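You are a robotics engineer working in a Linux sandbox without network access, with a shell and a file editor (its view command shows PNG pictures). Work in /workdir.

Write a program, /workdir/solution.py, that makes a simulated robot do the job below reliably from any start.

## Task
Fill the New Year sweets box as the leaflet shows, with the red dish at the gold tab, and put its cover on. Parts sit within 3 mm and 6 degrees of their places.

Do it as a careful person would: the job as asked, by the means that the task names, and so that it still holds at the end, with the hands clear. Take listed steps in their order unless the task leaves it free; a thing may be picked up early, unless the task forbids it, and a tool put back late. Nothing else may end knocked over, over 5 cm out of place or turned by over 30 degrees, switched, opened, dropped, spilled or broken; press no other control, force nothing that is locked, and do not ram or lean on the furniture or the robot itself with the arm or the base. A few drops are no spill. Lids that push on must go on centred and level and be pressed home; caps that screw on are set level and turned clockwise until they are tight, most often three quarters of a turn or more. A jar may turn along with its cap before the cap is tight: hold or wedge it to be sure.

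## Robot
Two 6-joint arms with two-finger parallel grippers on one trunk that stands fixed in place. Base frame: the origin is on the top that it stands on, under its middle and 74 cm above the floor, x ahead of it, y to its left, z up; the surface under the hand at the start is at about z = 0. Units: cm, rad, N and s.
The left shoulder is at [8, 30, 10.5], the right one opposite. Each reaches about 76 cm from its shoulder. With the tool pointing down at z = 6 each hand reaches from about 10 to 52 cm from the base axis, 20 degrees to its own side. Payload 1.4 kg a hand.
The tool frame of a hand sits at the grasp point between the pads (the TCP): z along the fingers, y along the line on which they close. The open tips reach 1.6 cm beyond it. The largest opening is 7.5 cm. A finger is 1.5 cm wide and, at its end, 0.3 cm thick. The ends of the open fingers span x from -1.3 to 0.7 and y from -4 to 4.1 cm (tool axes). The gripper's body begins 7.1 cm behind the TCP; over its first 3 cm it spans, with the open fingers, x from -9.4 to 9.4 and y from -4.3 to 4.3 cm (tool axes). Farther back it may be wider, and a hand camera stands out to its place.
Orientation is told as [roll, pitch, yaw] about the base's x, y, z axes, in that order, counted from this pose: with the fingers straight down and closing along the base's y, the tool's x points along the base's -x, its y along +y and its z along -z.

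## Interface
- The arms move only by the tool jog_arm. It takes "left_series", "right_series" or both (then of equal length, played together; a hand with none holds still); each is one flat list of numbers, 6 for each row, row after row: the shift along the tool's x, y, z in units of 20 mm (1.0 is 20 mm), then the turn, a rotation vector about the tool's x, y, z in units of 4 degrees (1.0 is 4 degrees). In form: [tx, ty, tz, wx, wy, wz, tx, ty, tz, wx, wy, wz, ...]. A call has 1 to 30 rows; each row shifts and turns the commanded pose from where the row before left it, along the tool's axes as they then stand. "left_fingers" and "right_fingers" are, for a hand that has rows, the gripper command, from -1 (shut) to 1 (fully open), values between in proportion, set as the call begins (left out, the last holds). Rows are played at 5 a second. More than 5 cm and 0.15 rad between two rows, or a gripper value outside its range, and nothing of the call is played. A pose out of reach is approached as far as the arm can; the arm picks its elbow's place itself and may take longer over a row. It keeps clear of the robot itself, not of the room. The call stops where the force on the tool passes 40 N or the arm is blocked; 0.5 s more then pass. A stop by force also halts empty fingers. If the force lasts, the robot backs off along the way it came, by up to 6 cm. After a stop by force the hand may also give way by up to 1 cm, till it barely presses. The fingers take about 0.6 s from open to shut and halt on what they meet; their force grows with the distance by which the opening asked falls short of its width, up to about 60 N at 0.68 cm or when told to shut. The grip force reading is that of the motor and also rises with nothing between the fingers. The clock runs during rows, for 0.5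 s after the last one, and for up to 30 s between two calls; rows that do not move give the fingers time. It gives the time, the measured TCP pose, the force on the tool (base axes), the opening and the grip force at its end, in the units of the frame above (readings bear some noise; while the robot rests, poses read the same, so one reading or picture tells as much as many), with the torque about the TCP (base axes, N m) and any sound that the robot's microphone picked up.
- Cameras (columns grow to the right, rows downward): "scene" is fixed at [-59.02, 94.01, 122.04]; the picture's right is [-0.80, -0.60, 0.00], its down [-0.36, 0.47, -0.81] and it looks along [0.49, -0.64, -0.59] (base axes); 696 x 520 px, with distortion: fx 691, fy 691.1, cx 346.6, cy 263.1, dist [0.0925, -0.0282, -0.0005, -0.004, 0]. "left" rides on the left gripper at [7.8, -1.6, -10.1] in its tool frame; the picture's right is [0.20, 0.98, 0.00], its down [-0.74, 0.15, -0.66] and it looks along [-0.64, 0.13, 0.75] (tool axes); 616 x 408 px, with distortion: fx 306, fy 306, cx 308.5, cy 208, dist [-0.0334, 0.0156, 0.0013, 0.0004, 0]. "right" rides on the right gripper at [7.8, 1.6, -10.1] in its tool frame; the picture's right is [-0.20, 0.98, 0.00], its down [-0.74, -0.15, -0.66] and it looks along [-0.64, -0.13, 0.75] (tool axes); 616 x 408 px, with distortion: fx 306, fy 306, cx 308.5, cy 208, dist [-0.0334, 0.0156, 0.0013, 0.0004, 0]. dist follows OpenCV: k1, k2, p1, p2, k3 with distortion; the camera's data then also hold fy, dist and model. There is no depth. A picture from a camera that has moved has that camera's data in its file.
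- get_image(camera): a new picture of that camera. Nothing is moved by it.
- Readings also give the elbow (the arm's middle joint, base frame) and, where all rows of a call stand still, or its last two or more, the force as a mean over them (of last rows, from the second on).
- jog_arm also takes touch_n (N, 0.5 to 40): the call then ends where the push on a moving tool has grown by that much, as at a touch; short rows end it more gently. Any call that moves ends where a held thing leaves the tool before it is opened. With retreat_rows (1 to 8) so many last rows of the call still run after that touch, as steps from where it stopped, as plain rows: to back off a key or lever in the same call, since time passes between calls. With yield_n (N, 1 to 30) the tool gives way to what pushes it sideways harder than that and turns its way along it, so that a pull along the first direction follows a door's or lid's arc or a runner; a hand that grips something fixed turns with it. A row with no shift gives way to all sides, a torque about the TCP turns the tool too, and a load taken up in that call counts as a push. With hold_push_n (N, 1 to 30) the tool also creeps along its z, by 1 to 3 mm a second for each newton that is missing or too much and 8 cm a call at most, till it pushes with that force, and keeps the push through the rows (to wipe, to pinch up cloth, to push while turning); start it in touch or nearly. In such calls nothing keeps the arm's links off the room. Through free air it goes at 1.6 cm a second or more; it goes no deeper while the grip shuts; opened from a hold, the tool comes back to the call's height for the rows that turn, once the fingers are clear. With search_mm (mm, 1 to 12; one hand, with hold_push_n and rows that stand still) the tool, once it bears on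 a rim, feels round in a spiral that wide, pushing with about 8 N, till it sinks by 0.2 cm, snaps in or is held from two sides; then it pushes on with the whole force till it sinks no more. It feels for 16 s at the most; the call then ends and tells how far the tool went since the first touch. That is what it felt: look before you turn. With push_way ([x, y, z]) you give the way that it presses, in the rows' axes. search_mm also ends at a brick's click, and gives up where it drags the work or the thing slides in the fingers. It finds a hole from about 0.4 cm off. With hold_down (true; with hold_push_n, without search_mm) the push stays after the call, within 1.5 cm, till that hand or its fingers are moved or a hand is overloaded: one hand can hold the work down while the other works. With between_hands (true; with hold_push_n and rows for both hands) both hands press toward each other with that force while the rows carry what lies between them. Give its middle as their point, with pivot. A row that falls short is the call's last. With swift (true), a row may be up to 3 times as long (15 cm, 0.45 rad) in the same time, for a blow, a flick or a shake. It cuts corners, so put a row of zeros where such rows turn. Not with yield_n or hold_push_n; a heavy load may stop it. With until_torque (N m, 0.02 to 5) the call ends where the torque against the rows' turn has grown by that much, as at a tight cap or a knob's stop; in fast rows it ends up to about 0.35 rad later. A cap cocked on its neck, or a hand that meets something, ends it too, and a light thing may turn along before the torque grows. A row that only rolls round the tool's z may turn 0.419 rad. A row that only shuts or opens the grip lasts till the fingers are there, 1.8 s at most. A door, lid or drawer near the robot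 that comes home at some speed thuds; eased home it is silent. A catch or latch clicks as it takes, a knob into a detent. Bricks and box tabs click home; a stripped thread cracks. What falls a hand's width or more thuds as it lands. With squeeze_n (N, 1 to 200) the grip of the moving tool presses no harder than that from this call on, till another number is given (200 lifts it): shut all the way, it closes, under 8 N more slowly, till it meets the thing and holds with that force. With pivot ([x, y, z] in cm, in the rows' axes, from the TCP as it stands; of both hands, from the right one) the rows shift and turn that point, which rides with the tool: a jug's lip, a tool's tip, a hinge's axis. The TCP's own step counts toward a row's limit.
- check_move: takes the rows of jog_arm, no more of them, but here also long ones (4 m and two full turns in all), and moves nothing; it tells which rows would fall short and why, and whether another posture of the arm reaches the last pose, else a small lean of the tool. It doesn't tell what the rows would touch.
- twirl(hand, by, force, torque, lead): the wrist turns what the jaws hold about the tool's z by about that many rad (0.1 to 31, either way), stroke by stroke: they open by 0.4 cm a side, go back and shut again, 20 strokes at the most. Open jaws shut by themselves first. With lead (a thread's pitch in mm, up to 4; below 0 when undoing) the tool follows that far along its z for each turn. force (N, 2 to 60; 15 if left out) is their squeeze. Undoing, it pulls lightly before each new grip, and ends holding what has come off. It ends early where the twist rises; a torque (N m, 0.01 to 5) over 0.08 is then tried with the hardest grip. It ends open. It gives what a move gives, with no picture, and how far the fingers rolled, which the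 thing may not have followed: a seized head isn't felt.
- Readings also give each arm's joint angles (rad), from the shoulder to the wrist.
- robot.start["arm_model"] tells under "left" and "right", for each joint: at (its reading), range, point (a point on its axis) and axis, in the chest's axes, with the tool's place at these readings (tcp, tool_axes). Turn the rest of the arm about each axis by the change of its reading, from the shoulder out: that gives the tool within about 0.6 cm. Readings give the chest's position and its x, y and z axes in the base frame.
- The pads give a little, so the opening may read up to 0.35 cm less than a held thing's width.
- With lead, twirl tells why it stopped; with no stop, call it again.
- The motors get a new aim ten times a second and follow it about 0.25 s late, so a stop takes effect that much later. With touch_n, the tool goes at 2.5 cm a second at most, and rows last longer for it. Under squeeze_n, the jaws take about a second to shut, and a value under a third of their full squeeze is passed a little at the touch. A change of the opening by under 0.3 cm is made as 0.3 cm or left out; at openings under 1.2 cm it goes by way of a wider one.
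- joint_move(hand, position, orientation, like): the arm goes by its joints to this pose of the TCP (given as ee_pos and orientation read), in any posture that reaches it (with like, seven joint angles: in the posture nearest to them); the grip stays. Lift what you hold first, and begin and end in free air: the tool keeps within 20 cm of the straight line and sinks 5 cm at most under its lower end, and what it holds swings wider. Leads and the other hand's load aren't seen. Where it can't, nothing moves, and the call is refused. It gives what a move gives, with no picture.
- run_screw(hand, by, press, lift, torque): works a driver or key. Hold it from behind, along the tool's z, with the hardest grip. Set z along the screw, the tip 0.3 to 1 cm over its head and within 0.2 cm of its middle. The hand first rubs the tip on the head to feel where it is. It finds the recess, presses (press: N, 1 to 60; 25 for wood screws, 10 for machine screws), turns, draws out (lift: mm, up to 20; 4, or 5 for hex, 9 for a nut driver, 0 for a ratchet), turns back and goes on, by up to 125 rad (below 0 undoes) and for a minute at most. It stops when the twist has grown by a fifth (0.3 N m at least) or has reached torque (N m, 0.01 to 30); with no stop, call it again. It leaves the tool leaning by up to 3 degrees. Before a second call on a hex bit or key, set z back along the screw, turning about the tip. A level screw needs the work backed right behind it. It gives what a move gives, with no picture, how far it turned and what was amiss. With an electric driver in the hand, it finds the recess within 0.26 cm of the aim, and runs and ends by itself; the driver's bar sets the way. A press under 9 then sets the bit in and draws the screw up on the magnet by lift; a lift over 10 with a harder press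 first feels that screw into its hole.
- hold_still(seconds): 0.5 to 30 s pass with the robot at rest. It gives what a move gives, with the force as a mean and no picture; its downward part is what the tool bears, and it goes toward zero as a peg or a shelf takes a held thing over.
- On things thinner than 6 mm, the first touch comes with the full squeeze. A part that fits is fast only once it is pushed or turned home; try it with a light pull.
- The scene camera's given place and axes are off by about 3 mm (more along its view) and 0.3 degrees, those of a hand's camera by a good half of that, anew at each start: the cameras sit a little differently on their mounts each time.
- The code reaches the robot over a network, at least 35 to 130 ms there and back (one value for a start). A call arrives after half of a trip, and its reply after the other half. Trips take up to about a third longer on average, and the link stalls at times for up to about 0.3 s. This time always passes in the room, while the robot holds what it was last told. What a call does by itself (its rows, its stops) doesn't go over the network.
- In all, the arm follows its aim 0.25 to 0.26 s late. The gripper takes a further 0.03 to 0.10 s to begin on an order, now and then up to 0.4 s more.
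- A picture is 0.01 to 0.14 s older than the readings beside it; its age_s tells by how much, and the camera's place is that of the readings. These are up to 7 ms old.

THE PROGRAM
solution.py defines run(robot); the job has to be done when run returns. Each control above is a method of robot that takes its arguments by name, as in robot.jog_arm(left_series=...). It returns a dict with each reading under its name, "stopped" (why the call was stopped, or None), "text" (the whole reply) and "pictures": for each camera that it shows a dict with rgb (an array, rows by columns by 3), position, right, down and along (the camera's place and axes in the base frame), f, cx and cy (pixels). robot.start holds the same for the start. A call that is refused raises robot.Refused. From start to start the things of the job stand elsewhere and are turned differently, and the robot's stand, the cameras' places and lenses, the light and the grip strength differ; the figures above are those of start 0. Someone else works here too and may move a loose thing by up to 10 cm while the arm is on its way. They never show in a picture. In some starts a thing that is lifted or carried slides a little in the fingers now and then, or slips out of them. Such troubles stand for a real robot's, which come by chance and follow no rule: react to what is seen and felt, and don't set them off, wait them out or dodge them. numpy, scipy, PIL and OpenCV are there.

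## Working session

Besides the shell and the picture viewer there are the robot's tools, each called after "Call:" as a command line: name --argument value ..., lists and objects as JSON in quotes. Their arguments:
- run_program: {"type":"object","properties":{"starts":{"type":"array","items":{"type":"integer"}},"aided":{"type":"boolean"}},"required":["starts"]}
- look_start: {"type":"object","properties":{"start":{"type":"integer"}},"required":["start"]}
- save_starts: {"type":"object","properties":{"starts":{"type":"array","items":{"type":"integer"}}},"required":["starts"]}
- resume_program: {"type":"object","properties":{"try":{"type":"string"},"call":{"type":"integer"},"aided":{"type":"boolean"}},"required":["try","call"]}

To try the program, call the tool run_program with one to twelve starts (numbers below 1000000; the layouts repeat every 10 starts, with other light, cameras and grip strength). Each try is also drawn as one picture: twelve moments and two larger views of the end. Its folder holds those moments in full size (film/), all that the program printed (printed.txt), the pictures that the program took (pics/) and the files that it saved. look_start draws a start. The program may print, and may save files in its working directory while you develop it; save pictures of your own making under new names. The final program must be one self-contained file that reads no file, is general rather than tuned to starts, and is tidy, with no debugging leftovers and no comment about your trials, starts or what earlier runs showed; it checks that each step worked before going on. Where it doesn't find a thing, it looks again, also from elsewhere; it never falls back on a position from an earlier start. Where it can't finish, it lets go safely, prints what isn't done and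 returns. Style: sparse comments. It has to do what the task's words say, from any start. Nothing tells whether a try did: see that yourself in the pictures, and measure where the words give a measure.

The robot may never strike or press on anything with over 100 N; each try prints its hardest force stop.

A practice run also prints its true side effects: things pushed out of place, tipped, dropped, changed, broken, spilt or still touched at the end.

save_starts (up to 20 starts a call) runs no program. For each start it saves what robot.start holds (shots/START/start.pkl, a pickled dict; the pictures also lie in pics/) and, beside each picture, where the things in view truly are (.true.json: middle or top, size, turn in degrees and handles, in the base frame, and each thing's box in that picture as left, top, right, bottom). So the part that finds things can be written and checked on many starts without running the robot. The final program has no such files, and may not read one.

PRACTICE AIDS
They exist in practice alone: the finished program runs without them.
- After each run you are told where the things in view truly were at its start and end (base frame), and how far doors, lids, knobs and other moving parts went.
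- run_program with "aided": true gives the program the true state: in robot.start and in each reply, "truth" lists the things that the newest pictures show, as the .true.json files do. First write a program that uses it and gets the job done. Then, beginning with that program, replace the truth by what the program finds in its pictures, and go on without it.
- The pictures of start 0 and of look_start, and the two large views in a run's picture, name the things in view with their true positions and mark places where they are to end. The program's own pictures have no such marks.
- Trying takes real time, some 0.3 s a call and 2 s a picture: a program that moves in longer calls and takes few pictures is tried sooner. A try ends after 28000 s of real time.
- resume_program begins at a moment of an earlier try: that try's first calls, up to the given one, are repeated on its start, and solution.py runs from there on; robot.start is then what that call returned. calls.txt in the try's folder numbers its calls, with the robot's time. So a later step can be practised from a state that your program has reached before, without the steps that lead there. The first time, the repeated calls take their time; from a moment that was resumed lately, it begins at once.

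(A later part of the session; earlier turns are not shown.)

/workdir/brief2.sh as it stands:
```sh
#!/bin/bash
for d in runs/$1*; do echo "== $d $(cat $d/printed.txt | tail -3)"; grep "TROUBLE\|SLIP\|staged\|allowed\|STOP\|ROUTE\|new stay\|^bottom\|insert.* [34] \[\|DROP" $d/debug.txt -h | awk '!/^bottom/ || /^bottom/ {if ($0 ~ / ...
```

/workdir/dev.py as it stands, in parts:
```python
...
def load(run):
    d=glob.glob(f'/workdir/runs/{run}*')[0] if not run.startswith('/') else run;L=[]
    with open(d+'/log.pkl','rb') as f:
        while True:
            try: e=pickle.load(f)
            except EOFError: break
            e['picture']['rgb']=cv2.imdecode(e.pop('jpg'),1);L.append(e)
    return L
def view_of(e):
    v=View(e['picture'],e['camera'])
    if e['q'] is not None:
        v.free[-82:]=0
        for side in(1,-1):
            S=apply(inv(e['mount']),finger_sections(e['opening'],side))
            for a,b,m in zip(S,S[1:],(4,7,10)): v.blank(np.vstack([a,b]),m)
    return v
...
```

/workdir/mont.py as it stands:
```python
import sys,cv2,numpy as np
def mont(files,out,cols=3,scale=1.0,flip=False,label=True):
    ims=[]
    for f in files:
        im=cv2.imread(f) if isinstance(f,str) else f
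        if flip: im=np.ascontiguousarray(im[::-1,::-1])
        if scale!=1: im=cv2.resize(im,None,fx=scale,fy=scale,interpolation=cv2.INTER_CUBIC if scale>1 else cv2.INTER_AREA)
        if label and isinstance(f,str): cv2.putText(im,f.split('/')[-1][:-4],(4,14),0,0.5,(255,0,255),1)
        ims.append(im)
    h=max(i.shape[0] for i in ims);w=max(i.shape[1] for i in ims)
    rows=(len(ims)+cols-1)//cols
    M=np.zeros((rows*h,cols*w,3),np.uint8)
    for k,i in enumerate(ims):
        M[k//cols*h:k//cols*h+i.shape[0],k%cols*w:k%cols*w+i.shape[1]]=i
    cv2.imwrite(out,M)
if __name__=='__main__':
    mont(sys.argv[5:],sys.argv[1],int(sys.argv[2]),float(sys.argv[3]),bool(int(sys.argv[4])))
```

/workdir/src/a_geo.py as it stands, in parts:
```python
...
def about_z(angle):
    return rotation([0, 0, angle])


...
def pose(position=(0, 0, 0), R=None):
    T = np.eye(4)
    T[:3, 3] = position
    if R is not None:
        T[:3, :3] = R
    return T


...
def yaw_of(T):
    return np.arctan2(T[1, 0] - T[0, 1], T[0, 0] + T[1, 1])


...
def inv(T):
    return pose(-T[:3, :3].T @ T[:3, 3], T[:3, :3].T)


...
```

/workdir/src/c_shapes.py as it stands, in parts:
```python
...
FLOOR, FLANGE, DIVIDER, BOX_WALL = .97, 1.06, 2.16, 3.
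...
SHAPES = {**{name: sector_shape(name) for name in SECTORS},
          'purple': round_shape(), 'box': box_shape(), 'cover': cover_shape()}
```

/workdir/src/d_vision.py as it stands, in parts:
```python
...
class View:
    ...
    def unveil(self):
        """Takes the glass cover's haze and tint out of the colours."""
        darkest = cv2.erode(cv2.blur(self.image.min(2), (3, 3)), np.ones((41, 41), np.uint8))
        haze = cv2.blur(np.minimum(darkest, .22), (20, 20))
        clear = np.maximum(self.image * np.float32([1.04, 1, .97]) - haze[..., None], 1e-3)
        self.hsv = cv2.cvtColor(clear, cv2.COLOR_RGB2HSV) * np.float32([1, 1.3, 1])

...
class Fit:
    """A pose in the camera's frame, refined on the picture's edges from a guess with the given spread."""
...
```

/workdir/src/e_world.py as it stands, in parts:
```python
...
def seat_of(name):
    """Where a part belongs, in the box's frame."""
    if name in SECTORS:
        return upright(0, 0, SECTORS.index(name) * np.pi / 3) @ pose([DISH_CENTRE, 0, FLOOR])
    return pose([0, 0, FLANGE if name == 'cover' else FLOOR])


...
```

Call:
run_program --starts '[60,68,69,70,71,72,73,74,75,76,77,78]'

```text
start 60: the program ran to its end; ended at 413 s after 311 calls; force stops 0; side effects: none; picture: runs/024_start60/film.png
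truly, at the start (base frame, cm): lacquer sweets box middle [29.0, -21.0, 1.5], turned -87.0 degrees; ginger dish middle [29.8, -64.0, 1.6], turned -102.0 degrees; lotus seed dish middle [47.0, -45.7, 1.6], turned 178.0 degrees; coconut dish middle [17.7, -42.3, 1.6], turned -175.0 degrees; melon seed dish middle [46.6, -62.1, 1.6], turned 4.0 degrees; kumquat dish middle [4.6, -59.8, 1.6], turned -125.0 degrees; winter melon dish middle [33.2, -43.4, 1.6], turned -106.0 degrees; peanut dish middle [50.0, -9.0, 2.5], turned -89.0 degrees; sweets box cover middle [28.5, 11.9, 4.2], turned -177.0 degrees
truly, at the end (base frame, cm): lacquer sweets box middle [29.0, -21.0, 1.5], turned -87.0 degrees; ginger dish middle [21.7, -21.3, 2.6], turned 93.0 degrees; lotus seed dish middle [26.1, -28.4, 2.6], turned 153.0 degrees; coconut dish middle [34.4, -27.8, 2.6], turned -147.0 degrees; melon seed dish middle [38.3, -20.5, 2.6], turned -87.0 degrees; kumquat dish middle [33.7, -13.6, 2.6], turned -27.0 degrees; winter melon dish middle [25.3, -14.0, 2.6], turned 33.0 degrees; peanut dish middle [29.9, -21.0, 3.5], turned -96.0 degrees; sweets box cover middle [29.8, -20.9, 5.2], turned 145.0 degrees; leaflet middle [65.2, -28.0, 13.3], turned -90.0 degrees

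start 68: the program ran to its end; ended at 454 s after 358 calls; force stops 0; side effects: none; picture: runs/024_start68/film.png
truly, at the start (base frame, cm): lacquer sweets box middle [26.1, -22.7, 1.5], turned 179.0 degrees; ginger dish middle [28.9, -63.1, 1.6], turned -75.0 degrees; lotus seed dish middle [48.7, -45.9, 1.6], turned 72.0 degrees; coconut dish middle [15.6, -48.3, 1.6], turned -98.0 degrees; melon seed dish middle [44.2, -65.6, 1.6], turned 77.0 degrees; kumquat dish middle [11.2, -67.9, 1.6], turned 42.0 degrees; winter melon dish middle [30.7, -45.6, 1.6], turned -68.0 degrees; peanut dish middle [49.5, -14.1, 2.5], turned -92.0 degrees; sweets box cover middle [41.9, 15.9, 4.2], turned -117.0 degrees; leaflet middle [65.7, -26.3, 13.3], turned -90.0 degrees
truly, at the end (base frame, cm): lacquer sweets box middle [26.1, -22.7, 1.5], turned 179.0 degrees; ginger dish middle [26.2, -15.3, 2.6], turned -1.0 degrees; lotus seed dish middle [19.0, -19.5, 2.6], turned 59.0 degrees; coconut dish middle [18.8, -27.8, 2.6], turned 119.0 degrees; melon seed dish middle [25.9, -32.0, 2.6], turned 180.0 degrees; kumquat dish middle [33.2, -27.9, 2.6], turned -121.0 degrees; winter melon dish middle [33.3, -19.5, 2.6], turned -61.0 degrees; peanut dish middle [26.0, -23.7, 3.5], turned -97.0 degrees; sweets box cover middle [26.0, -23.7, 5.2], turned -166.0 degrees; leaflet middle [65.7, -26.3, 13.3], turned -90.0 degrees; folded pink t-shirt middle [25.3, 90.7, 5.2], turned -90.0 degrees; folded white t-shirt middle [26.0, 90.7, 3.1], turned -89.0 degrees; folded blue t-shirt middle [24.7, 91.3, 1.0], turned -91.0 degrees

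start 69: the program ran to its end; ended at 392 s after 287 calls; force stops 0; side effects: none; picture: runs/024_start69/film.png
truly, at the start (base frame, cm): lacquer sweets box middle [27.5, -21.4, 1.5], turned -89.0 degrees; ginger dish middle [30.6, -63.4, 1.6], turned -85.0 degrees; lotus seed dish middle [46.8, -45.7, 1.6], turned 81.0 degrees; coconut dish middle [17.7, -43.2, 1.6], turned 30.0 degrees; melon seed dish middle [44.5, -60.6, 1.6], turned -176.0 degrees; kumquat dish middle [12.8, -64.8, 1.6], turned -23.0 degrees; winter melon dish middle [33.4, -46.3, 1.6], turned -89.0 degrees; peanut dish middle [49.1, -15.3, 2.5], turned -83.0 degrees; sweets box cover middle [36.7, 12.7, 4.2], turned -175.0 degrees
truly, at the end (base frame, cm): lacquer sweets box middle [27.5, -21.4, 1.5], turned -89.0 degrees; ginger dish middle [20.1, -21.6, 2.6], turned 91.0 degrees; lotus seed dish middle [24.4, -28.7, 2.6], turned 151.0 degrees; coconut dish middle [32.7, -28.6, 2.6], turned -149.0 degrees; melon seed dish middle [36.8, -21.1, 2.6], turned -88.0 degrees; kumquat dish middle [32.4, -14.1, 2.6], turned -29.0 degrees; winter melon dish middle [24.1, -14.3, 2.6], turned 31.0 degrees; peanut dish middle [28.4, -21.5, 3.5], turned -82.0 degrees; sweets box cover middle [28.4, -21.4, 5.2], turned 156.0 degrees; leaflet middle [66.0, -19.7, 13.3], turned -90.0 degrees

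start 70: the program ran to its end; ended at 424 s after 330 calls; force stops 0; side effects: none; picture: runs/024_start70/film.png
truly, at the start (base frame, cm): lacquer sweets box middle [29.0, -21.0, 1.5], turned -87.0 degrees; ginger dish middle [29.8, -64.0, 1.6], turned -102.0 degrees; lotus seed dish middle [47.0, -45.7, 1.6], turned 178.0 degrees; coconut dish middle [17.7, -42.3, 1.6], turned -175.0 degrees; melon seed dish middle [46.6, -62.1, 1.6], turned 4.0 degrees; kumquat dish middle [4.6, -59.8, 1.6], turned -125.0 degrees; winter melon dish middle [33.2, -43.4, 1.6], turned -106.0 degrees; peanut dish middle [50.0, -9.0, 2.5], turned -89.0 degrees; sweets box cover middle [28.5, 11.9, 4.2], turned -177.0 degrees
truly, at the end (base frame, cm): lacquer sweets box middle [29.0, -21.0, 1.5], turned -87.0 degrees; ginger dish middle [21.7, -21.3, 2.6], turned 93.0 degrees; lotus seed dish middle [26.1, -28.3, 2.6], turned 153.0 degrees; coconut dish middle [34.4, -27.9, 2.6], turned -147.0 degrees; melon seed dish middle [38.2, -20.6, 2.6], turned -87.0 degrees; kumquat dish middle [33.7, -13.7, 2.6], turned -27.0 degrees; winter melon dish middle [25.4, -14.0, 2.6], turned 33.0 degrees; peanut dish middle [29.8, -21.0, 3.5], turned -94.0 degrees; sweets box cover middle [29.9, -21.0, 5.2], turned 145.0 degrees; leaflet middle [65.2, -28.0, 13.3], turned -90.0 degrees

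start 71: the program ran to its end; ended at 430 s after 312 calls; force stops 0; side effects: none; picture: runs/024_start71/film.png
truly, at the start (base frame, cm): lacquer sweets box middle [26.9, -24.2, 1.5], turned -92.0 degrees; ginger dish middle [30.6, -61.7, 1.6], turned -86.0 degrees; lotus seed dish middle [45.1, -50.0, 1.6], turned -109.0 degrees; coconut dish middle [20.7, -46.0, 1.6], turned -95.0 degrees; melon seed dish middle [48.2, -69.8, 1.6], turned 66.0 degrees; kumquat dish middle [14.1, -59.9, 1.6], turned 5.0 degrees; winter melon dish middle [31.1, -45.8, 1.6], turned -91.0 degrees; peanut dish middle [48.8, -4.1, 2.5], turned -74.0 degrees; sweets box cover middle [42.0, 17.3, 4.2], turned -6.0 degrees
truly, at the end (base frame, cm): lacquer sweets box middle [26.9, -24.2, 1.5], turned -92.0 degrees; ginger dish middle [19.6, -24.2, 2.6], turned 89.0 degrees; lotus seed dish middle [23.5, -31.4, 2.6], turned 149.0 degrees; coconut dish middle [31.8, -31.6, 2.6], turned -151.0 degrees; melon seed dish middle [36.0, -24.5, 2.6], turned -91.0 degrees; kumquat dish middle [32.1, -17.3, 2.6], turned -31.0 degrees; winter melon dish middle [23.9, -17.1, 2.6], turned 29.0 degrees; peanut dish middle [27.8, -24.3, 3.5], turned -98.0 degrees; sweets box cover middle [27.9, -24.3, 5.2], turned -45.0 degrees; leaflet middle [65.9, -26.4, 13.3], turned -92.0 degrees

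start 72: the program ran to its end; ended at 463 s after 344 calls; force stops 0; side effects: none; picture: runs/024_start72/film.png
truly, at the start (base frame, cm): lacquer sweets box middle [26.2, -24.2, 1.5], turned -90.0 degrees; ginger dish middle [28.9, -62.8, 1.6], turned 76.0 degrees; lotus seed dish middle [51.2, -55.6, 1.6], turned -16.0 degrees; coconut dish middle [7.1, -50.7, 1.6], turned -115.0 degrees; melon seed dish middle [55.6, -70.9, 1.6], turned -70.0 degrees; kumquat dish middle [7.1, -65.7, 1.6], turned -98.0 degrees; winter melon dish middle [35.3, -45.7, 1.6], turned -80.0 degrees; peanut dish middle [48.9, -14.8, 2.5], turned -88.0 degrees; sweets box cover middle [35.3, 10.8, 4.2], turned 175.0 degrees
truly, at the end (base frame, cm): lacquer sweets box middle [26.2, -24.2, 1.5], turned -90.0 degrees; ginger dish middle [18.9, -24.2, 2.6], turned 91.0 degrees; lotus seed dish middle [23.1, -31.5, 2.6], turned 151.0 degrees; coconut dish middle [31.2, -31.4, 2.6], turned -150.0 degrees; melon seed dish middle [35.4, -24.2, 2.6], turned -90.0 degrees; kumquat dish middle [31.2, -17.1, 2.6], turned -30.0 degrees; winter melon dish middle [23.0, -17.1, 2.6], turned 30.0 degrees; peanut dish middle [27.0, -24.2, 3.5], turned -92.0 degrees; sweets box cover middle [27.0, -24.3, 5.2], turned 137.0 degrees; leaflet middle [65.9, -25.0, 13.3], turned -90.0 degrees

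start 73: the program ran to its end; ended at 466 s after 365 calls; force stops 0; side effects: none; picture: runs/024_start73/film.png
truly, at the start (base frame, cm): lacquer sweets box middle [29.1, -21.5, 1.5], turned -88.0 degrees; ginger dish middle [31.1, -72.0, 1.6], turned 84.0 degrees; lotus seed dish middle [45.9, -47.5, 1.6], turned -104.0 degrees; coconut dish middle [10.6, -46.8, 1.6], turned 34.0 degrees; melon seed dish middle [60.5, -60.1, 1.6], turned 11.0 degrees; kumquat dish middle [8.1, -65.8, 1.6], turned 144.0 degrees; winter melon dish middle [31.4, -52.1, 1.6], turned -83.0 degrees; peanut dish middle [49.9, -10.9, 2.5], turned -87.0 degrees; sweets box cover middle [36.0, 12.7, 4.2], turned 72.0 degrees; leaflet middle [65.7, -26.6, 13.3], turned -90.0 degrees
truly, at the end (base frame, cm): lacquer sweets box middle [29.1, -21.5, 1.5], turned -88.0 degrees; ginger dish middle [21.8, -21.7, 2.6], turned 92.0 degrees; lotus seed dish middle [26.2, -28.9, 2.6], turned 152.0 degrees; coconut dish middle [34.4, -28.5, 2.6], turned -148.0 degrees; melon seed dish middle [38.4, -21.2, 2.6], turned -88.0 degrees; kumquat dish middle [33.9, -14.2, 2.6], turned -28.0 degrees; winter melon dish middle [25.6, -14.5, 2.6], turned 32.0 degrees; peanut dish middle [30.0, -21.6, 3.5], turned -92.0 degrees; sweets box cover middle [30.0, -21.6, 5.2], turned 35.0 degrees; leaflet middle [65.7, -26.6, 13.3], turned -90.0 degrees

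start 74: the program ran to its end; ended at 502 s after 383 calls; force stops 0; side effects: none; picture: runs/024_start74/film.png
truly, at the start (base frame, cm): lacquer sweets box middle [29.7, -23.9, 1.5], turned -178.0 degrees; ginger dish middle [30.3, -64.0, 1.6], turned -89.0 degrees; lotus seed dish middle [46.0, -49.6, 1.6], turned -109.0 degrees; coconut dish middle [17.8, -52.4, 1.6], turned 11.0 degrees; melon seed dish middle [50.6, -64.3, 1.6], turned -156.0 degrees; kumquat dish middle [14.7, -64.8, 1.6], turned -152.0 degrees; winter melon dish middle [34.5, -50.7, 1.6], turned -88.0 degrees; peanut dish middle [50.3, -14.0, 2.5], turned -86.0 degrees; sweets box cover middle [39.3, 10.4, 4.2], turned -71.0 degrees
truly, at the end (base frame, cm): lacquer sweets box middle [29.7, -23.9, 1.5], turned -178.0 degrees; ginger dish middle [29.4, -16.6, 2.6], turned 2.0 degrees; lotus seed dish middle [22.4, -21.0, 2.6], turned 62.0 degrees; coconut dish middle [22.7, -29.2, 2.6], turned 122.0 degrees; melon seed dish middle [30.0, -33.1, 2.6], turned -178.0 degrees; kumquat dish middle [37.0, -28.8, 2.6], turned -118.0 degrees; winter melon dish middle [36.7, -20.4, 2.6], turned -58.0 degrees; peanut dish middle [29.6, -24.8, 3.5], turned -96.0 degrees; sweets box cover middle [29.7, -24.9, 5.2], turned -110.0 degrees; leaflet middle [66.2, -28.8, 13.3], turned -90.0 degrees

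start 75: the program ran to its end; ended at 400 s after 306 calls; force stops 0; side effects: none; picture: runs/024_start75/film.png
truly, at the start (base frame, cm): lacquer sweets box middle [29.1, -25.0, 1.5], turned -86.0 degrees; ginger dish middle [29.8, -63.4, 1.6], turned -84.0 degrees; lotus seed dish middle [42.2, -48.6, 1.6], turned -86.0 degrees; coconut dish middle [20.0, -47.0, 1.6], turned -87.0 degrees; melon seed dish middle [47.3, -72.9, 1.6], turned 23.0 degrees; kumquat dish middle [15.4, -62.9, 1.6], turned -131.0 degrees; winter melon dish middle [30.2, -47.2, 1.6], turned -92.0 degrees; peanut dish middle [50.0, -18.0, 2.5], turned -92.0 degrees; sweets box cover middle [36.3, 12.1, 4.2], turned -67.0 degrees
truly, at the end (base frame, cm): lacquer sweets box middle [29.1, -25.0, 1.5], turned -86.0 degrees; ginger dish middle [21.6, -25.6, 2.6], turned 94.0 degrees; lotus seed dish middle [26.3, -32.3, 2.6], turned 154.0 degrees; coconut dish middle [34.6, -31.8, 2.6], turned -146.0 degrees; melon seed dish middle [38.3, -24.5, 2.6], turned -86.0 degrees; kumquat dish middle [33.6, -17.6, 2.6], turned -26.0 degrees; winter melon dish middle [25.4, -18.2, 2.6], turned 34.0 degrees; peanut dish middle [29.9, -25.1, 3.5], turned -89.0 degrees; sweets box cover middle [29.9, -25.1, 5.2], turned -109.0 degrees; leaflet middle [65.7, -27.8, 13.3], turned -90.0 degrees

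start 76: the program ran to its end; ended at 454 s after 354 calls; force stops 0; side effects: none; picture: runs/024_start76/film.png
truly, at the start (base frame, cm): lacquer sweets box middle [27.9, -20.6, 1.5], turned -84.0 degrees; ginger dish middle [26.9, -67.1, 1.6], turned 134.0 degrees; lotus seed dish middle [44.9, -49.2, 1.6], turned 70.0 degrees; coconut dish middle [10.6, -47.2, 1.6], turned 38.0 degrees; melon seed dish middle [57.7, -63.8, 1.6], turned -33.0 degrees; kumquat dish middle [6.2, -61.8, 1.6], turned -177.0 degrees; winter melon dish middle [31.8, -52.0, 1.6], turned -89.0 degrees; peanut dish middle [49.5, -12.2, 2.5], turned -82.0 degrees; sweets box cover middle [38.4, 16.2, 4.2], turned 102.0 degrees
truly, at the end (base frame, cm): lacquer sweets box middle [27.8, -20.6, 1.5], turned -84.0 degrees; ginger dish middle [20.4, -21.4, 2.6], turned 97.0 degrees; lotus seed dish middle [25.3, -28.0, 2.6], turned 156.0 degrees; coconut dish middle [33.6, -27.1, 2.6], turned -144.0 degrees; melon seed dish middle [36.9, -19.7, 2.6], turned -84.0 degrees; kumquat dish middle [32.0, -13.0, 2.6], turned -24.0 degrees; winter melon dish middle [23.8, -13.9, 2.6], turned 37.0 degrees; peanut dish middle [28.7, -20.6, 3.5], turned -79.0 degrees; sweets box cover middle [28.9, -20.6, 5.2], turned 69.0 degrees; leaflet middle [65.9, -23.3, 13.3], turned -91.0 degrees

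start 77: the program ran to its end; ended at 454 s after 343 calls; force stops 0; side effects: none; picture: runs/024_start77/film.png
truly, at the start (base frame, cm): lacquer sweets box middle [30.3, -24.3, 1.5], turned -91.0 degrees; ginger dish middle [22.9, -74.8, 1.6], turned -14.0 degrees; lotus seed dish middle [45.2, -47.2, 1.6], turned -91.0 degrees; coconut dish middle [20.3, -46.0, 1.6], turned -99.0 degrees; melon seed dish middle [41.5, -64.5, 1.6], turned -88.0 degrees; kumquat dish middle [11.4, -60.4, 1.6], turned -19.0 degrees; winter melon dish middle [31.0, -50.1, 1.6], turned -91.0 degrees; peanut dish middle [50.3, -12.8, 2.5], turned -93.0 degrees; sweets box cover middle [38.3, 9.4, 4.2], turned -82.0 degrees
truly, at the end (base frame, cm): lacquer sweets box middle [30.3, -24.3, 1.5], turned -91.0 degrees; ginger dish middle [23.0, -24.2, 2.6], turned 89.0 degrees; lotus seed dish middle [26.9, -31.5, 2.6], turned 150.0 degrees; coconut dish middle [35.2, -31.6, 2.6], turned -151.0 degrees; melon seed dish middle [39.5, -24.5, 2.6], turned -91.0 degrees; kumquat dish middle [35.5, -17.3, 2.6], turned -31.0 degrees; winter melon dish middle [27.1, -17.2, 2.6], turned 29.0 degrees; peanut dish middle [31.2, -24.4, 3.5], turned -107.0 degrees; sweets box cover middle [31.1, -24.4, 5.2], turned -122.0 degrees; leaflet middle [66.0, -23.6, 13.3], turned -90.0 degrees

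start 78: the program ran to its end; ended at 413 s after 331 calls; force stops 0; side effects: none; picture: runs/024_start78/film.png
truly, at the start (base frame, cm): lacquer sweets box middle [26.1, -22.7, 1.5], turned 179.0 degrees; ginger dish middle [28.9, -63.1, 1.6], turned -75.0 degrees; lotus seed dish middle [48.7, -45.9, 1.6], turned 72.0 degrees; coconut dish middle [15.6, -48.3, 1.6], turned -98.0 degrees; melon seed dish middle [44.2, -65.6, 1.6], turned 77.0 degrees; kumquat dish middle [11.2, -67.9, 1.6], turned 42.0 degrees; winter melon dish middle [30.7, -45.6, 1.6], turned -68.0 degrees; peanut dish middle [49.5, -14.1, 2.5], turned -92.0 degrees; sweets box cover middle [41.9, 15.9, 4.2], turned -117.0 degrees; leaflet middle [65.7, -26.3, 13.3], turned -90.0 degrees
truly, at the end (base frame, cm): lacquer sweets box middle [25.8, -22.5, 1.5], turned 179.0 degrees; ginger dish middle [25.9, -15.2, 2.6], turned -1.0 degrees; lotus seed dish middle [18.8, -19.2, 2.6], turned 59.0 degrees; coconut dish middle [18.5, -27.4, 2.6], turned 119.0 degrees; melon seed dish middle [25.7, -31.8, 2.6], turned 180.0 degrees; kumquat dish middle [32.8, -27.8, 2.6], turned -121.0 degrees; winter melon dish middle [32.9, -19.5, 2.6], turned -61.0 degrees; peanut dish middle [25.8, -23.6, 3.5], turned -90.0 degrees; sweets box cover middle [25.5, -23.4, 5.2], turned 178.0 degrees; leaflet middle [65.7, -26.3, 13.3], turned -90.0 degrees; folded pink t-shirt middle [25.3, 90.7, 5.2], turned -90.0 degrees; folded white t-shirt middle [26.0, 90.7, 3.1], turned -89.0 degrees; folded blue t-shirt middle [24.7, 91.3, 1.0], turned -91.0 degrees
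```

```bash
cd /workdir; ./brief2.sh 024; for s in 78 76 75 72; do echo == $s; sed -n '/STATE cover/,$p' runs/024_start$s/debug.txt | grep -v "arrive\|sought\|follow" | cut -c1-170 | tail -28; done
```

```text
== runs/024_start60 
  staged 5.57
== runs/024_start68 
STOP stopped in row 9 (right hand): the held thing left the tool; the commanded pose is now the measured one [] [ 23.12 -64.35  10.96] 0.0
SLIPPED white it has slipped out of the fingers
bottom [-1.25 -2.58  3.38] [-0.08 -0.33 -0.43]
bottom [-1.1  -0.93  3.68] [-0.02 -0.51 -0.05]
  staged 6.27
== runs/024_start69 
== runs/024_start70 
STOP stopped in row 18 (right hand): the held thing left the tool; the commanded pose is now the measured one [] [ 31.13 -27.31  10.9 ] 0.0
SLIPPED pink it has slipped out of the fingers
STOP stopped in row 3 (right hand): the held thing left the tool; the commanded pose is now the measured one [] [ 31.36 -16.59   5.88] 0.0
SLIPPED white it has slipped out of the fingers
  staged 5.62
== runs/024_start71 
  staged 7.0
  not allowed 2.81 [41.41 18.05  8.02] [ 26.81 -23.77   9.08]
== runs/024_start72 
  staged 5.65
  staged 7.66
== runs/024_start73 
STOP stopped in row 7 (right hand): the held thing left the tool; the commanded pose is now the measured one [] [ 35.95 -57.27  11.13] 0.0
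SLIPPED red it has slipped out of the fingers
  staged 6.52
  staged 7.88
== runs/024_start74 
STOP stopped in row 6 (right hand): the held thing left the tool; the commanded pose is now the measured one [] [ 42.36 -48.95   7.74] 0.0
SLIPPED green it has slipped out of the fingers
  staged 5.93
TROUBLE yellow it has slid in the fingers
STOP stopped in row 12 (right hand): the held thing left the tool; the commanded pose is now the measured one [] [38.84  9.38 18.06] 0.0
SLIPPED cover it has slipped out of the fingers
insert 3.5 3 [-1.07 -0.14 24.17] [ 0.18  0.19 -0.  ] 2.53
== runs/024_start75 
  staged 6.93
== runs/024_start76 
bottom [ 1.43 -0.58  3.61] [ 0.05 -0.68  0.07]
  staged 6.5
== runs/024_start77 
  staged 5.72
  staged 3.84
STOP stopped in row 7 (right hand): the held thing left the tool; the commanded pose is now the measured one [] [ 39.98 -43.26   8.43] 0.0
SLIPPED green it has slipped out of the fingers
== runs/024_start78 
  staged 6.24
== 78
pick cover [-0.42  0.11  0.53  0.02  0.   -0.  ] grasp [-0.44 -0.53  8.08] 43.0 lean 1.28
  lower 1.08 [ 0.74 -0.84  1.42] [0.4, 1.2, 0.3] 4.98
  lower 0.0 [ 0.24 -0.72  3.  ] [1.0, 0.4, 0.4] 4.98
  lower 0 [0.02 0.37 2.72] [1.3, 0.8, 0.9] 4.98
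  lower 0 [0.42 0.06 0.62] [1.7, 0.6, 0.4] 4.98
gripped 2.53 55.4 [0.0, 0.9, 0.2] [ 0.82 -0.34  0.52]
LOOK 74 t 377.9 tcp [40.02 13.62 16.47] cover:0.65/82
in hand [3.66 2.13 0.03] [ 0.09 -0.2  -0.  ] 2.53
LOOK 75 t 385.9 tcp [ 23.64 -24.36  17.65] cover:0.65/81 box:0.93/267
LOOK 76 t 390.4 tcp [ 24.11 -24.44  12.85] cover:0.69/86 box:0.86/445
insert 4.8 0 [-1.13 -1.45 36.7 ] [-0.35 -0.24  0.  ] 2.53
  lower 0.61 [-1.99 -0.52 -0.99] [0.3, 1.2, -2.6] 2.53
  lower 0.0 [-0.9  -0.13  1.17] [0.2, 0.3, -4.1] 2.53
LOOK 77 t 393.0 tcp [ 24.11 -24.5   11.73] cover:0.53/51 box:0.83/457
insert 3.5 0 [-1.2  -1.97 25.59] [-0.61  0.25 -0.  ] 2.53
LOOK 78 t 396.1 tcp [ 24.16 -24.48  11.55] cover:0.61/54 box:0.79/435
insert 3.5 1 [-0.78 -1.46 23.94] [-0.4  -0.15  0.  ] 2.53
LOOK 79 t 400.7 tcp [ 24.28 -24.55  11.74] cover:0.50/51 box:0.82/444
insert 3.5 2 [-0.69  0.46 26.18] [0.11 0.37 0.  ] 2.53
  lower 2.05 [-0.68  0.48  0.78] [-0.2, 0.4, -2.5] 2.53
  lower 1.37 [-0.42  0.87  0.29] [0.4, 0.6, -2.1] 2.53
  lower 0.68 [ 0.85  1.24 -0.06] [1.2, 1.2, -1.7] 2.53
  lower 0.0 [0.93 0.83 1.37] [1.1, 0.2, -0.2] 2.53
LOOK 80 t 405.8 tcp [ 24.28 -24.5    9.11] cover:0.60/49 box:0.67/420
bottom [0.8  0.33 0.43] [ 0.48 -1.15 -0.  ]
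  as seated cover 0.92/88 0.96/92
seated? cover [ 1.37  2.78 -0.43] [0.17 0.08 0.  ]
LOOK 81 t 409.9 tcp [ 24.72 -24.63  14.32] box:0.70/245 cover:0.92/88
== 76
  lower 1.87 [ 0.65 -0.43  4.07] [-0.3, -0.4, -0.2] 5.01
  lower 0.93 [ 0.31 -0.53  4.52] [-0.7, 1.1, 0.4] 5.01
  lower 0.0 [ 0.56 -0.44  2.67] [0.3, -0.1, -0.4] 5.01
  lower 0 [ 0.35 -0.47 -0.51] [-1.0, 0.0, 0.9] 5.01
gripped 2.52 59.6 [-0.7, -1.4, 1.6] [ 0.84 -0.26 -0.21]
LOOK 79 t 419.2 tcp [36.73 16.36 16.25] cover:0.68/84
in hand [ 1.47 -1.1  -0.15] [ 0.19 -0.19 -0.  ] 2.52
LOOK 80 t 425.6 tcp [ 27.16 -19.99  17.03] cover:0.65/79 box:0.80/273
LOOK 81 t 426.9 tcp [ 27.21 -20.02  16.79] cover:0.67/81 box:0.81/278
LOOK 82 t 428.2 tcp [ 27.32 -20.05  16.69] cover:0.68/82 box:0.82/288
LOOK 83 t 429.5 tcp [ 27.38 -20.01  16.64] cover:0.71/86 box:0.79/278
LOOK 84 t 434.0 tcp [ 28.55 -19.45  12.39] cover:0.71/85 box:0.78/399
insert 4.8 0 [ 1.16 -0.74 34.47] [-0.01 -0.5  -0.  ] 2.52
  lower 0.0 [-2.1  -0.87 -1.96] [0.3, 0.3, -2.3] 2.52
LOOK 85 t 435.6 tcp [ 28.23 -19.58  11.14] cover:0.61/49 box:0.73/405
insert 3.5 0 [-2.74  1.82 22.11] [0.29 0.11 0.  ] 2.52
LOOK 86 t 440.2 tcp [ 28.48 -19.47  11.31] cover:0.55/48 box:0.78/421
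insert 3.5 1 [-0.52  0.04 24.21] [-0.1   0.15  0.  ] 2.52
  lower 1.93 [-1.33 -0.42 -0.16] [0.6, 0.7, -2.4] 2.52
  lower 1.28 [-0.77 -0.52 -0.37] [0.6, -0.3, -3.1] 2.52
  lower 0.64 [ 0.08 -0.5   0.53] [-0.3, 0.2, -3.3] 2.52
  lower 0.0 [0.45 0.39 2.75] [0.3, 0.3, -1.8] 2.52
  lower 0 [1.04 0.41 1.63] [0.5, 0.2, -0.4] 2.52
LOOK 87 t 446.2 tcp [ 28.62 -19.47   8.89] cover:0.70/53 box:0.60/361
bottom [ 0.17 -1.29 -0.06] [-0.29  0.15 -0.  ]
  as seated cover 0.88/84 0.88/85
seated? cover [-0.06  0.64 -0.21] [ 0.03 -0.11  0.  ]
LOOK 88 t 451.6 tcp [ 29.07 -19.23  13.94] box:0.64/219 cover:0.88/84
== 75
seated? yellow [ 1.6  -0.52 -0.05] [ 0.    0.09 -0.12]
seated? red [ 0.96 -0.02  0.  ] [0.   0.   0.07]
LOOK 68 t 358.9 tcp [ 26.2  -25.31  15.83] box:0.88/570 red:0.79/57 green:0.87/108 blue:0.79/72 yellow:0.56/34 white:0.89/77 pink:0.92/120 purple:0.96/107 cover:0.93/39
inspected set()
plan cover 4 direct 2.01
LOOK 69 t 365.1 tcp [35.76 12.18 12.35] cover:0.95/133
pick cover [ 0.29  0.18  0.22 -0.01 -0.01 -0.  ] grasp [0.21 0.57 8.12] 36.0 lean 1.04
  lower 1.09 [-0.39 -1.37  0.86] [0.2, 0.6, 0.4] 5.0
  lower 0.0 [ 0.22 -0.56  5.21] [0.6, 1.1, 0.4] 5.0
  lower 0 [-0.   -0.69  2.31] [0.6, 0.8, -0.1] 5.0
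gripped 2.5 60.1 [-0.3, -0.4, 2.6] [ 0.29 -1.3   0.9 ]
LOOK 70 t 376.8 tcp [35.09 11.47 16.73] cover:0.85/97
in hand [1.31 2.51 3.61] [-0.12 -0.17  0.  ] 2.5
LOOK 71 t 383.1 tcp [ 28.78 -24.51  16.87] cover:0.84/96 box:0.89/345
LOOK 72 t 387.5 tcp [ 29.11 -24.82  12.47] cover:0.81/95 box:0.85/466
insert 4.8 0 [ 0.29  2.46 33.64] [-0.25 -0.17 -0.  ] 2.5
  lower 0.0 [-1.17 -0.33 -0.33] [0.7, -0.3, -2.5] 2.5
LOOK 73 t 389.1 tcp [ 29.21 -24.75  11.5 ] cover:0.73/75 box:0.88/485
insert 3.5 0 [-0.73  0.5  23.38] [-0.74  0.1  -0.  ] 2.5
  lower 1.84 [-0.87 -1.57  1.51] [-0.4, 0.4, -2.1] 2.5
  lower 1.23 [-0.09 -0.4   1.8 ] [1.0, -0.3, -1.7] 2.5
  lower 0.61 [-0.    0.07  0.84] [-0.3, -0.1, -2.3] 2.5
  lower 0.0 [-0.2   0.25  0.79] [0.9, 0.8, -0.9] 2.5
LOOK 74 t 394.0 tcp [ 29.25 -24.62   9.11] cover:0.79/60 box:0.75/450
bottom [-0.58 -0.1  -0.45] [-0.36  0.06  0.  ]
  as seated cover 0.98/97 0.98/97
seated? cover [ 0.71  0.65 -0.51] [ 0.03 -0.19  0.  ]
LOOK 75 t 398.0 tcp [ 29.82 -24.32  13.95] box:0.81/343 cover:0.98/97
== 72
LOOK 76 t 418.2 tcp [ 23.28 -24.21  16.03] box:0.88/566 red:0.83/51 green:0.86/98 blue:0.87/89 yellow:0.66/37 white:0.94/76 pink:0.92/127 purple:0.92/105 cover:0.94/59
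inspected set()
plan cover 6 direct 1.92
LOOK 77 t 425.3 tcp [34.19 11.33 12.97] cover:0.86/121
pick cover [-0.08  0.19  0.1   0.01 -0.01 -0.  ] grasp [-0.48  0.17  8.14] 28.0 lean 0.5
  lower 0.98 [ 0.35 -0.52 -3.66] [1.1, 1.2, 0.6] 4.99
  lower 0.0 [ 0.12 -1.36 -2.6 ] [1.1, 2.2, -0.2] 4.99
gripped 2.52 56.3 [1.3, 1.7, 0.1] [ 0.72 -1.55 -3.2 ]
LOOK 78 t 435.8 tcp [34.14 11.06 16.94] cover:0.80/89
in hand [-1.01 -0.76  2.86] [-0.13 -0.31 -0.  ] 2.52
LOOK 79 t 442.2 tcp [ 25.62 -23.41  17.11] cover:0.84/92 box:0.82/389
LOOK 80 t 446.8 tcp [ 25.9  -23.6   12.43] cover:0.81/89 box:0.78/434
insert 4.8 0 [-1.    0.33 37.09] [ 0.15 -0.    0.  ] 2.52
  lower 0.63 [-0.75 -0.41 -0.18] [0.7, 0.1, -2.6] 2.52
  lower 0.0 [-0.52 -0.6  -1.4 ] [0.7, -0.1, -2.6] 2.52
LOOK 81 t 449.6 tcp [ 25.9  -23.62  11.  ] cover:0.71/65 box:0.83/471
insert 3.5 0 [-1.04 -0.67 22.68] [ 0.13 -0.1   0.  ] 2.52
LOOK 82 t 451.3 tcp [ 25.9  -23.57  11.12] cover:0.68/75 box:0.79/450
insert 3.5 1 [-0.67 -0.58 24.15] [-0.27 -0.22  0.  ] 2.52
  lower 1.91 [-1.24 -0.47 -0.01] [1.0, 0.5, -2.5] 2.52
  lower 1.27 [ 0.39 -0.06  1.64] [0.5, 0.0, -1.9] 2.52
  lower 0.64 [-0.2  -0.45  0.61] [1.2, -0.7, -2.5] 2.52
  lower 0.0 [ 0.11 -0.13  0.83] [0.1, 1.1, -1.2] 2.52
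LOOK 83 t 456.3 tcp [ 25.91 -23.55   8.65] cover:0.69/45 box:0.74/432
bottom [-0.37  0.3  -0.55] [ 0.22 -0.26 -0.  ]
  as seated cover 0.86/86 0.93/92
seated? cover [ 1.75  0.32 -0.72] [-0.01 -0.51  0.  ]
LOOK 84 t 460.4 tcp [ 26.26 -23.52  13.52] box:0.76/405 cover:0.86/86
```

```bash
cd /workdir; python3 -c "
import json
d=json.load(open('shots/0/pics/000_scene.true.json')) if __import__('os').path.exists('shots/0/pics/000_scene.true.json') else None
print(json.dumps(d)[:2500])"; ls shots/0 shots/0/pics
```

```text
{"time_s": 0.0, "things": [{"name": "lacquer sweets box", "centre": [29.0, -21.0, 1.5], "size": [26.8, 28.6, 3.0], "yaw": -87.0, "tilt": 0, "foot_top_z": [0.0, 3.0], "box": [290, 274, 390, 344]}, {"name": "ginger dish", "centre": [29.8, -64.0, 1.6], "size": [11.5, 7.5, 3.2], "yaw": -102.0, "tilt": 0, "foot_top_z": [0.0, 3.2], "box": [405, 227, 428, 248]}, {"name": "lotus seed dish", "centre": [47.0, -45.7, 1.6], "size": [11.5, 7.5, 3.2], "yaw": 178.0, "tilt": 0, "foot_top_z": [0.0, 3.2], "box": [330, 229, 364, 255]}, {"name": "coconut dish", "centre": [17.7, -42.3, 1.6], "size": [11.5, 7.5, 3.2], "yaw": -175.0, "tilt": 0, "foot_top_z": [0.0, 3.2], "box": [405, 270, 422, 296]}, {"name": "melon seed dish", "centre": [46.6, -62.1, 1.6], "size": [11.5, 7.5, 3.2], "yaw": 4.0, "tilt": 0, "foot_top_z": [0.0, 3.2], "box": [357, 210, 388, 233]}, {"name": "kumquat dish", "centre": [4.6, -59.8, 1.6], "size": [11.5, 7.5, 3.2], "yaw": -125.0, "tilt": 0, "foot_top_z": [0.0, 3.2], "box": [468, 259, 504, 284]}, {"name": "winter melon dish", "centre": [33.2, -43.4, 1.6], "size": [11.5, 7.5, 3.2], "yaw": -106.0, "tilt": 0, "foot_top_z": [0.0, 3.2], "box": [357, 249, 391, 276]}, {"name": "peanut dish", "centre": [50.0, -9.0, 2.5], "size": [8.0, 8.0, 5.0], "yaw": -89.0, "tilt":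 0, "foot_top_z": [0.0, 5.0], "handles": [[50.0, -9.0, 4.3]], "box": [240, 287, 271, 313]}, {"name": "sweets box cover", "centre": [28.5, 11.9, 4.2], "size": [26.7, 26.7, 8.3], "yaw": -177.0, "tilt": 0, "foot_top_z": [0.0, 8.3], "handles": [[28.5, 11.9, 7.6]], "box": [202, 329, 317, 425]}]}
shots/0:
pics
start.pkl

shots/0/pics:
000_left.json
000_left.png
000_left.true.json
000_right.json
000_right.png
000_right.true.json
000_scene.json
000_scene.png
000_scene.true.json
```

```bash
cd /workdir; cat dev.py; cat > t21.py <<'E'
from dev import *
import glob,sys
TRUTH={60:(29.0,-21.0,-87,29.8,-20.9),68:(26.1,-22.7,179,26.0,-23.7),69:(27.5,-21.4,-89,28.4,-21.4),70:(29.0,-21.0,-87,29.9,-21.0),71:(26.9,-24.2,-92,27.9,-24.3),72:(26.2,-24.2,-90,27.0,-24.3),73:(29.1,-21.5,-88,30.0,-21.6),74:(29.7,-23.9,-178,29.7,-24.9),75:(29.1,-25.0,-86,29.9,-25.1),76:(27.8,-20.6,-84,28.9,-20.6),77:(30.3,-24.3,-91,31.1,-24.4),78:(25.8,-22.5,179,25.5,-23.4)}
def rel(e,P):
    B=e['fits']['box'][0]
    d=(inv(B)@P)[:3,3]-[0,0,FLANGE]
    return about_z(yaw_of(e['camera']@B))@d*10
for s,(bx,by,y,cx,cy) in TRUTH.items():
    L=load(f'024_start{s}');a=np.radians(y-90);t=(np.array([cx,cy])-[bx,by]+.9*np.array([np.cos(a),np.sin(a)]))*10
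    b,r=L[-2],L[-1]
    out=[f'{s} truth {t.round(1)}', f"released {rel(r,r['fits']['cover'][0]).round(1)}",f"held {rel(b,b['fits']['cover'][0]).round(1)}"]
    v=view_of(b);v.unveil()
    others=[(SHAPES[o],inv(v.camera)@T) for o,T in b['poses'].items() if o!='cover']
    f=Fit(v,[(SHAPES['cover'],SHAPES['cover'].edges,pose())],b['fits']['box'][0]@seat_of('cover'),others,(.4,.4,.03,.003,.003,.03),.5)
    out.append(f'level {rel(b,f.pose).round(1)} {f.quality:.2f}/{f.count:.0f} sd {(np.sqrt(np.diag(f.covariance))[:3]*10).round(1)}')
    # in-hand from the first held pictures
    H=[e for e in L[-14:] if e.get('held')=='cover' and 'cover' in e['fits']]
    best=max(H,key=lambda e:e['fits']['cover'][1]*e['fits']['cover'][2])
    out.append(f"air {rel(b,best['fits']['cover'][0]).round(1)}")
    print(*out)
E
python3 t21.py
```

```text
import pickle,json,glob,time,sys
from mont import mont
for f in sorted(glob.glob('/workdir/src/[a-y]_*.py')): exec(compile(open(f).read(),f,'exec'))
np.set_printoptions(precision=2,suppress=True,linewidth=220)
NAME={'ginger dish':'red','lotus seed dish':'green','coconut dish':'blue','melon seed dish':'yellow','kumquat dish':'white','winter melon dish':'pink','peanut dish':'purple','lacquer sweets box':'box','sweets box cover':'cover'}
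def truth_poses(things):
    if isinstance(things,dict): things=things['things']
    out={}
    for o in things:
        n=NAME.get(o['name'])
        if n: out[n]=upright(o['centre'][0],o['centre'][1],np.radians(o['yaw']+(-90 if n=='box' else 90)),o['foot_top_z'][0])
        if n=='box': out[n]=out[n]@pose([-.9,0,0])
    return out
def shot(s): return pickle.load(open(f'/workdir/shots/{s}/start.pkl','rb')),truth_poses(json.load(open(f'/workdir/shots/{s}/pics/000_scene.true.json')))
def draw(view,fits,s=2,flip=True,shade=True):
    rgb=view.picture['rgb']
    if shade: rgb=(rgb*(.6+.4*view.free[...,None])+(1-view.free[...,None])*[0,0,50]).clip(0,255).astype(np.uint8)
    im=cv2.resize(np.ascontiguousarray(rgb[...,::-1]),None,fx=s,fy=s,interpolation=cv2.INTER_CUBIC)
    for f in fits:
        if not hasattr(f,'edges'): continue
        uv=(view.pixels(apply(f.pose,f.edges['point']))+.5)*s-.5
        for p,g in zip(uv,f.agreeing): cv2.circle(im,tuple(int(x) for x in np.round(p*8)),8,(0,255,0) if g else (255,0,255),-1,cv2.LINE_AA,3)
    return np.ascontiguousarray(im[::-1,::-1]) if flip else im
def reading_pose(r,side):
    o=r[side+'_orientation'];return pose(r[side+'_ee_pos'],about_z(o[2])@rotation([0,o[1],0])@rotation([o[0],0,0])@FINGERS_DOWN)
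def debug(*a): print(*a)
def log_view(*a): pass
def load(run):
    d=glob.glob(f'/workdir/runs/{run}*')[0] if not run.startswith('/') else run;L=[]
    with open(d+'/log.pkl','rb') as f:
        while True:
            try: e=pickle.load(f)
            except EOFError: break
            e['picture']['rgb']=cv2.imdecode(e.pop('jpg'),1);L.append(e)
    return L
def view_of(e):
    v=View(e['picture'],e['camera'])
    if e['q'] is not None:
        v.free[-82:]=0
        for side in(1,-1):
            S=apply(inv(e['mount']),finger_sections(e['opening'],side))
            for a,b,m in zip(S,S[1:],(4,7,10)): v.blank(np.vstack([a,b]),m)
    return v
class FakeRobot:
    def __init__(s,start): s.start=start
    def check_move(s,**k): return 'every row is in reach'
def job_of(run,e):
    st=int(run.split('start')[1]);R=FakeRobot(shot(st%20 if st<20 else st%10)[0]);j=Job(R);w=j.world
    j.arm.offsets,j.arm.shift=e['cal'][:6],e['cal'][6:9];j.arm.q=j.arm.aim=e['q'];j.arm.opening=e['opening']
    w.given_mount=e['mount'];w.poses=dict(e['poses']);w.sure=set(e['sure']);w.held=e['held'];w.in_hand=e['in_hand'];w.in_box=dict(e['in_box']);w.pictures=e['n']
    w.stays={n:Stay(T) for n,T in w.poses.items() if abs(T[2,3])<.3 and n!=w.held};w.history=list(w.stays.values())
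    w.oriented=True;w.handled=set(w.poses)-set(w.stays);w.leaflet=e.get('leaflet',upright(56,-27,0))
    return j
60 truth [-1.   0.5] released [-0.8  0.5 -0.4] held [-0.3  0.9  0.1] level [-0.1  0.9  0.1] 0.69/51 sd [1.3 0.3 0.7] air [-0.8  0.7  0.8]
68 truth [-0.8 -1. ] released [-0.   0.  -1.5] held [ 1.9  0.3 -0.5] level [0.1 0.2 0.1] 0.63/48 sd [0.4 3.1 1. ] air [-0.7  0.2  0.2]
69 truth [ 0.  -0.2] released [-1.2  0.2 -0.7] held [0.4 0.5 0.9] level [0.8 0.7 0.7] 0.73/58 sd [0.8 0.5 0.4] air [-2.2 -0.1  1.3]
70 truth [ 0.  -0.5] released [-1.  -0.8 -0.6] held [-0.3 -0.6  0.7] level [-0.2 -0.6  0.6] 0.84/64 sd [0.8 0.3 0.4] air [-0.9 -0.9  9.6]
71 truth [ 1.  -0.7] released [-0.   0.5 -0.5] held [-0.2  0.1 -0.2] level [-0.6  0.1 -0.1] 0.75/59 sd [2.2 0.4 0.6] air [-1.7 -0.6  0.1]
72 truth [-1. -1.] released [-1.7 -0.3 -0.8] held [-0.5 -0.  -0.6] level [-0.9  0.3 -0.3] 0.72/47 sd [0.9 0.6 0.3] air [-0.7 -0.2 -0.5]
73 truth [ 0.  -1.3] released [-1.  -0.8 -0.5] held [-0.4 -0.8  0.3] level [-0.4 -0.8  0.2] 0.78/62 sd [1.2 0.5 0.5] air [-1.9 -1.5  0.5]
74 truth [-0.3 -1. ] released [-0.3 -0.9 -0.7] held [ 0.4 -0.6  0.8] level [ 0.9 -0.9  0.3] 0.59/46 sd [0.7 1.5 0.6] air [-1.9 -1.2  1. ]
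75 truth [-1.  -1.6] released [-0.6 -0.7 -0.6] held [ 0.5 -0.4 -0.5] level [-0.8 -0.8  0.1] 0.84/62 sd [1.2 0.4 0.5] air [-2.  -1.   0.1]
76 truth [ 2.  -0.9] released [ 0.2 -0.6 -0.3] held [ 1.2 -0.5 -0.1] level [ 1.  -0.6 -0. ] 0.71/55 sd [2.3 0.9 1.1] air [ 0.4 -0.5 -0.3]
77 truth [-1.  -0.8] released [-1.2 -0.2 -0.6] held [ 0.1 -0.3  0.9] level [ 0.2 -0.1  0.8] 0.74/54 sd [0.9 0.5 0.5] air [-0.8 -0.3  1. ]
78 truth [-2.8 -0. ] released [-2.7  1.4 -0.5] held [ 0.7 -0.5  0.4] level [ 0.5  0.4 -0.1] 0.42/35 sd [0.5 2.1 0.7] air [ 2.1 -0.1  0.2]
```

```bash
cd /workdir; python3 show.py 024_start78 74 76 80 81
```

```text
(no output)
```

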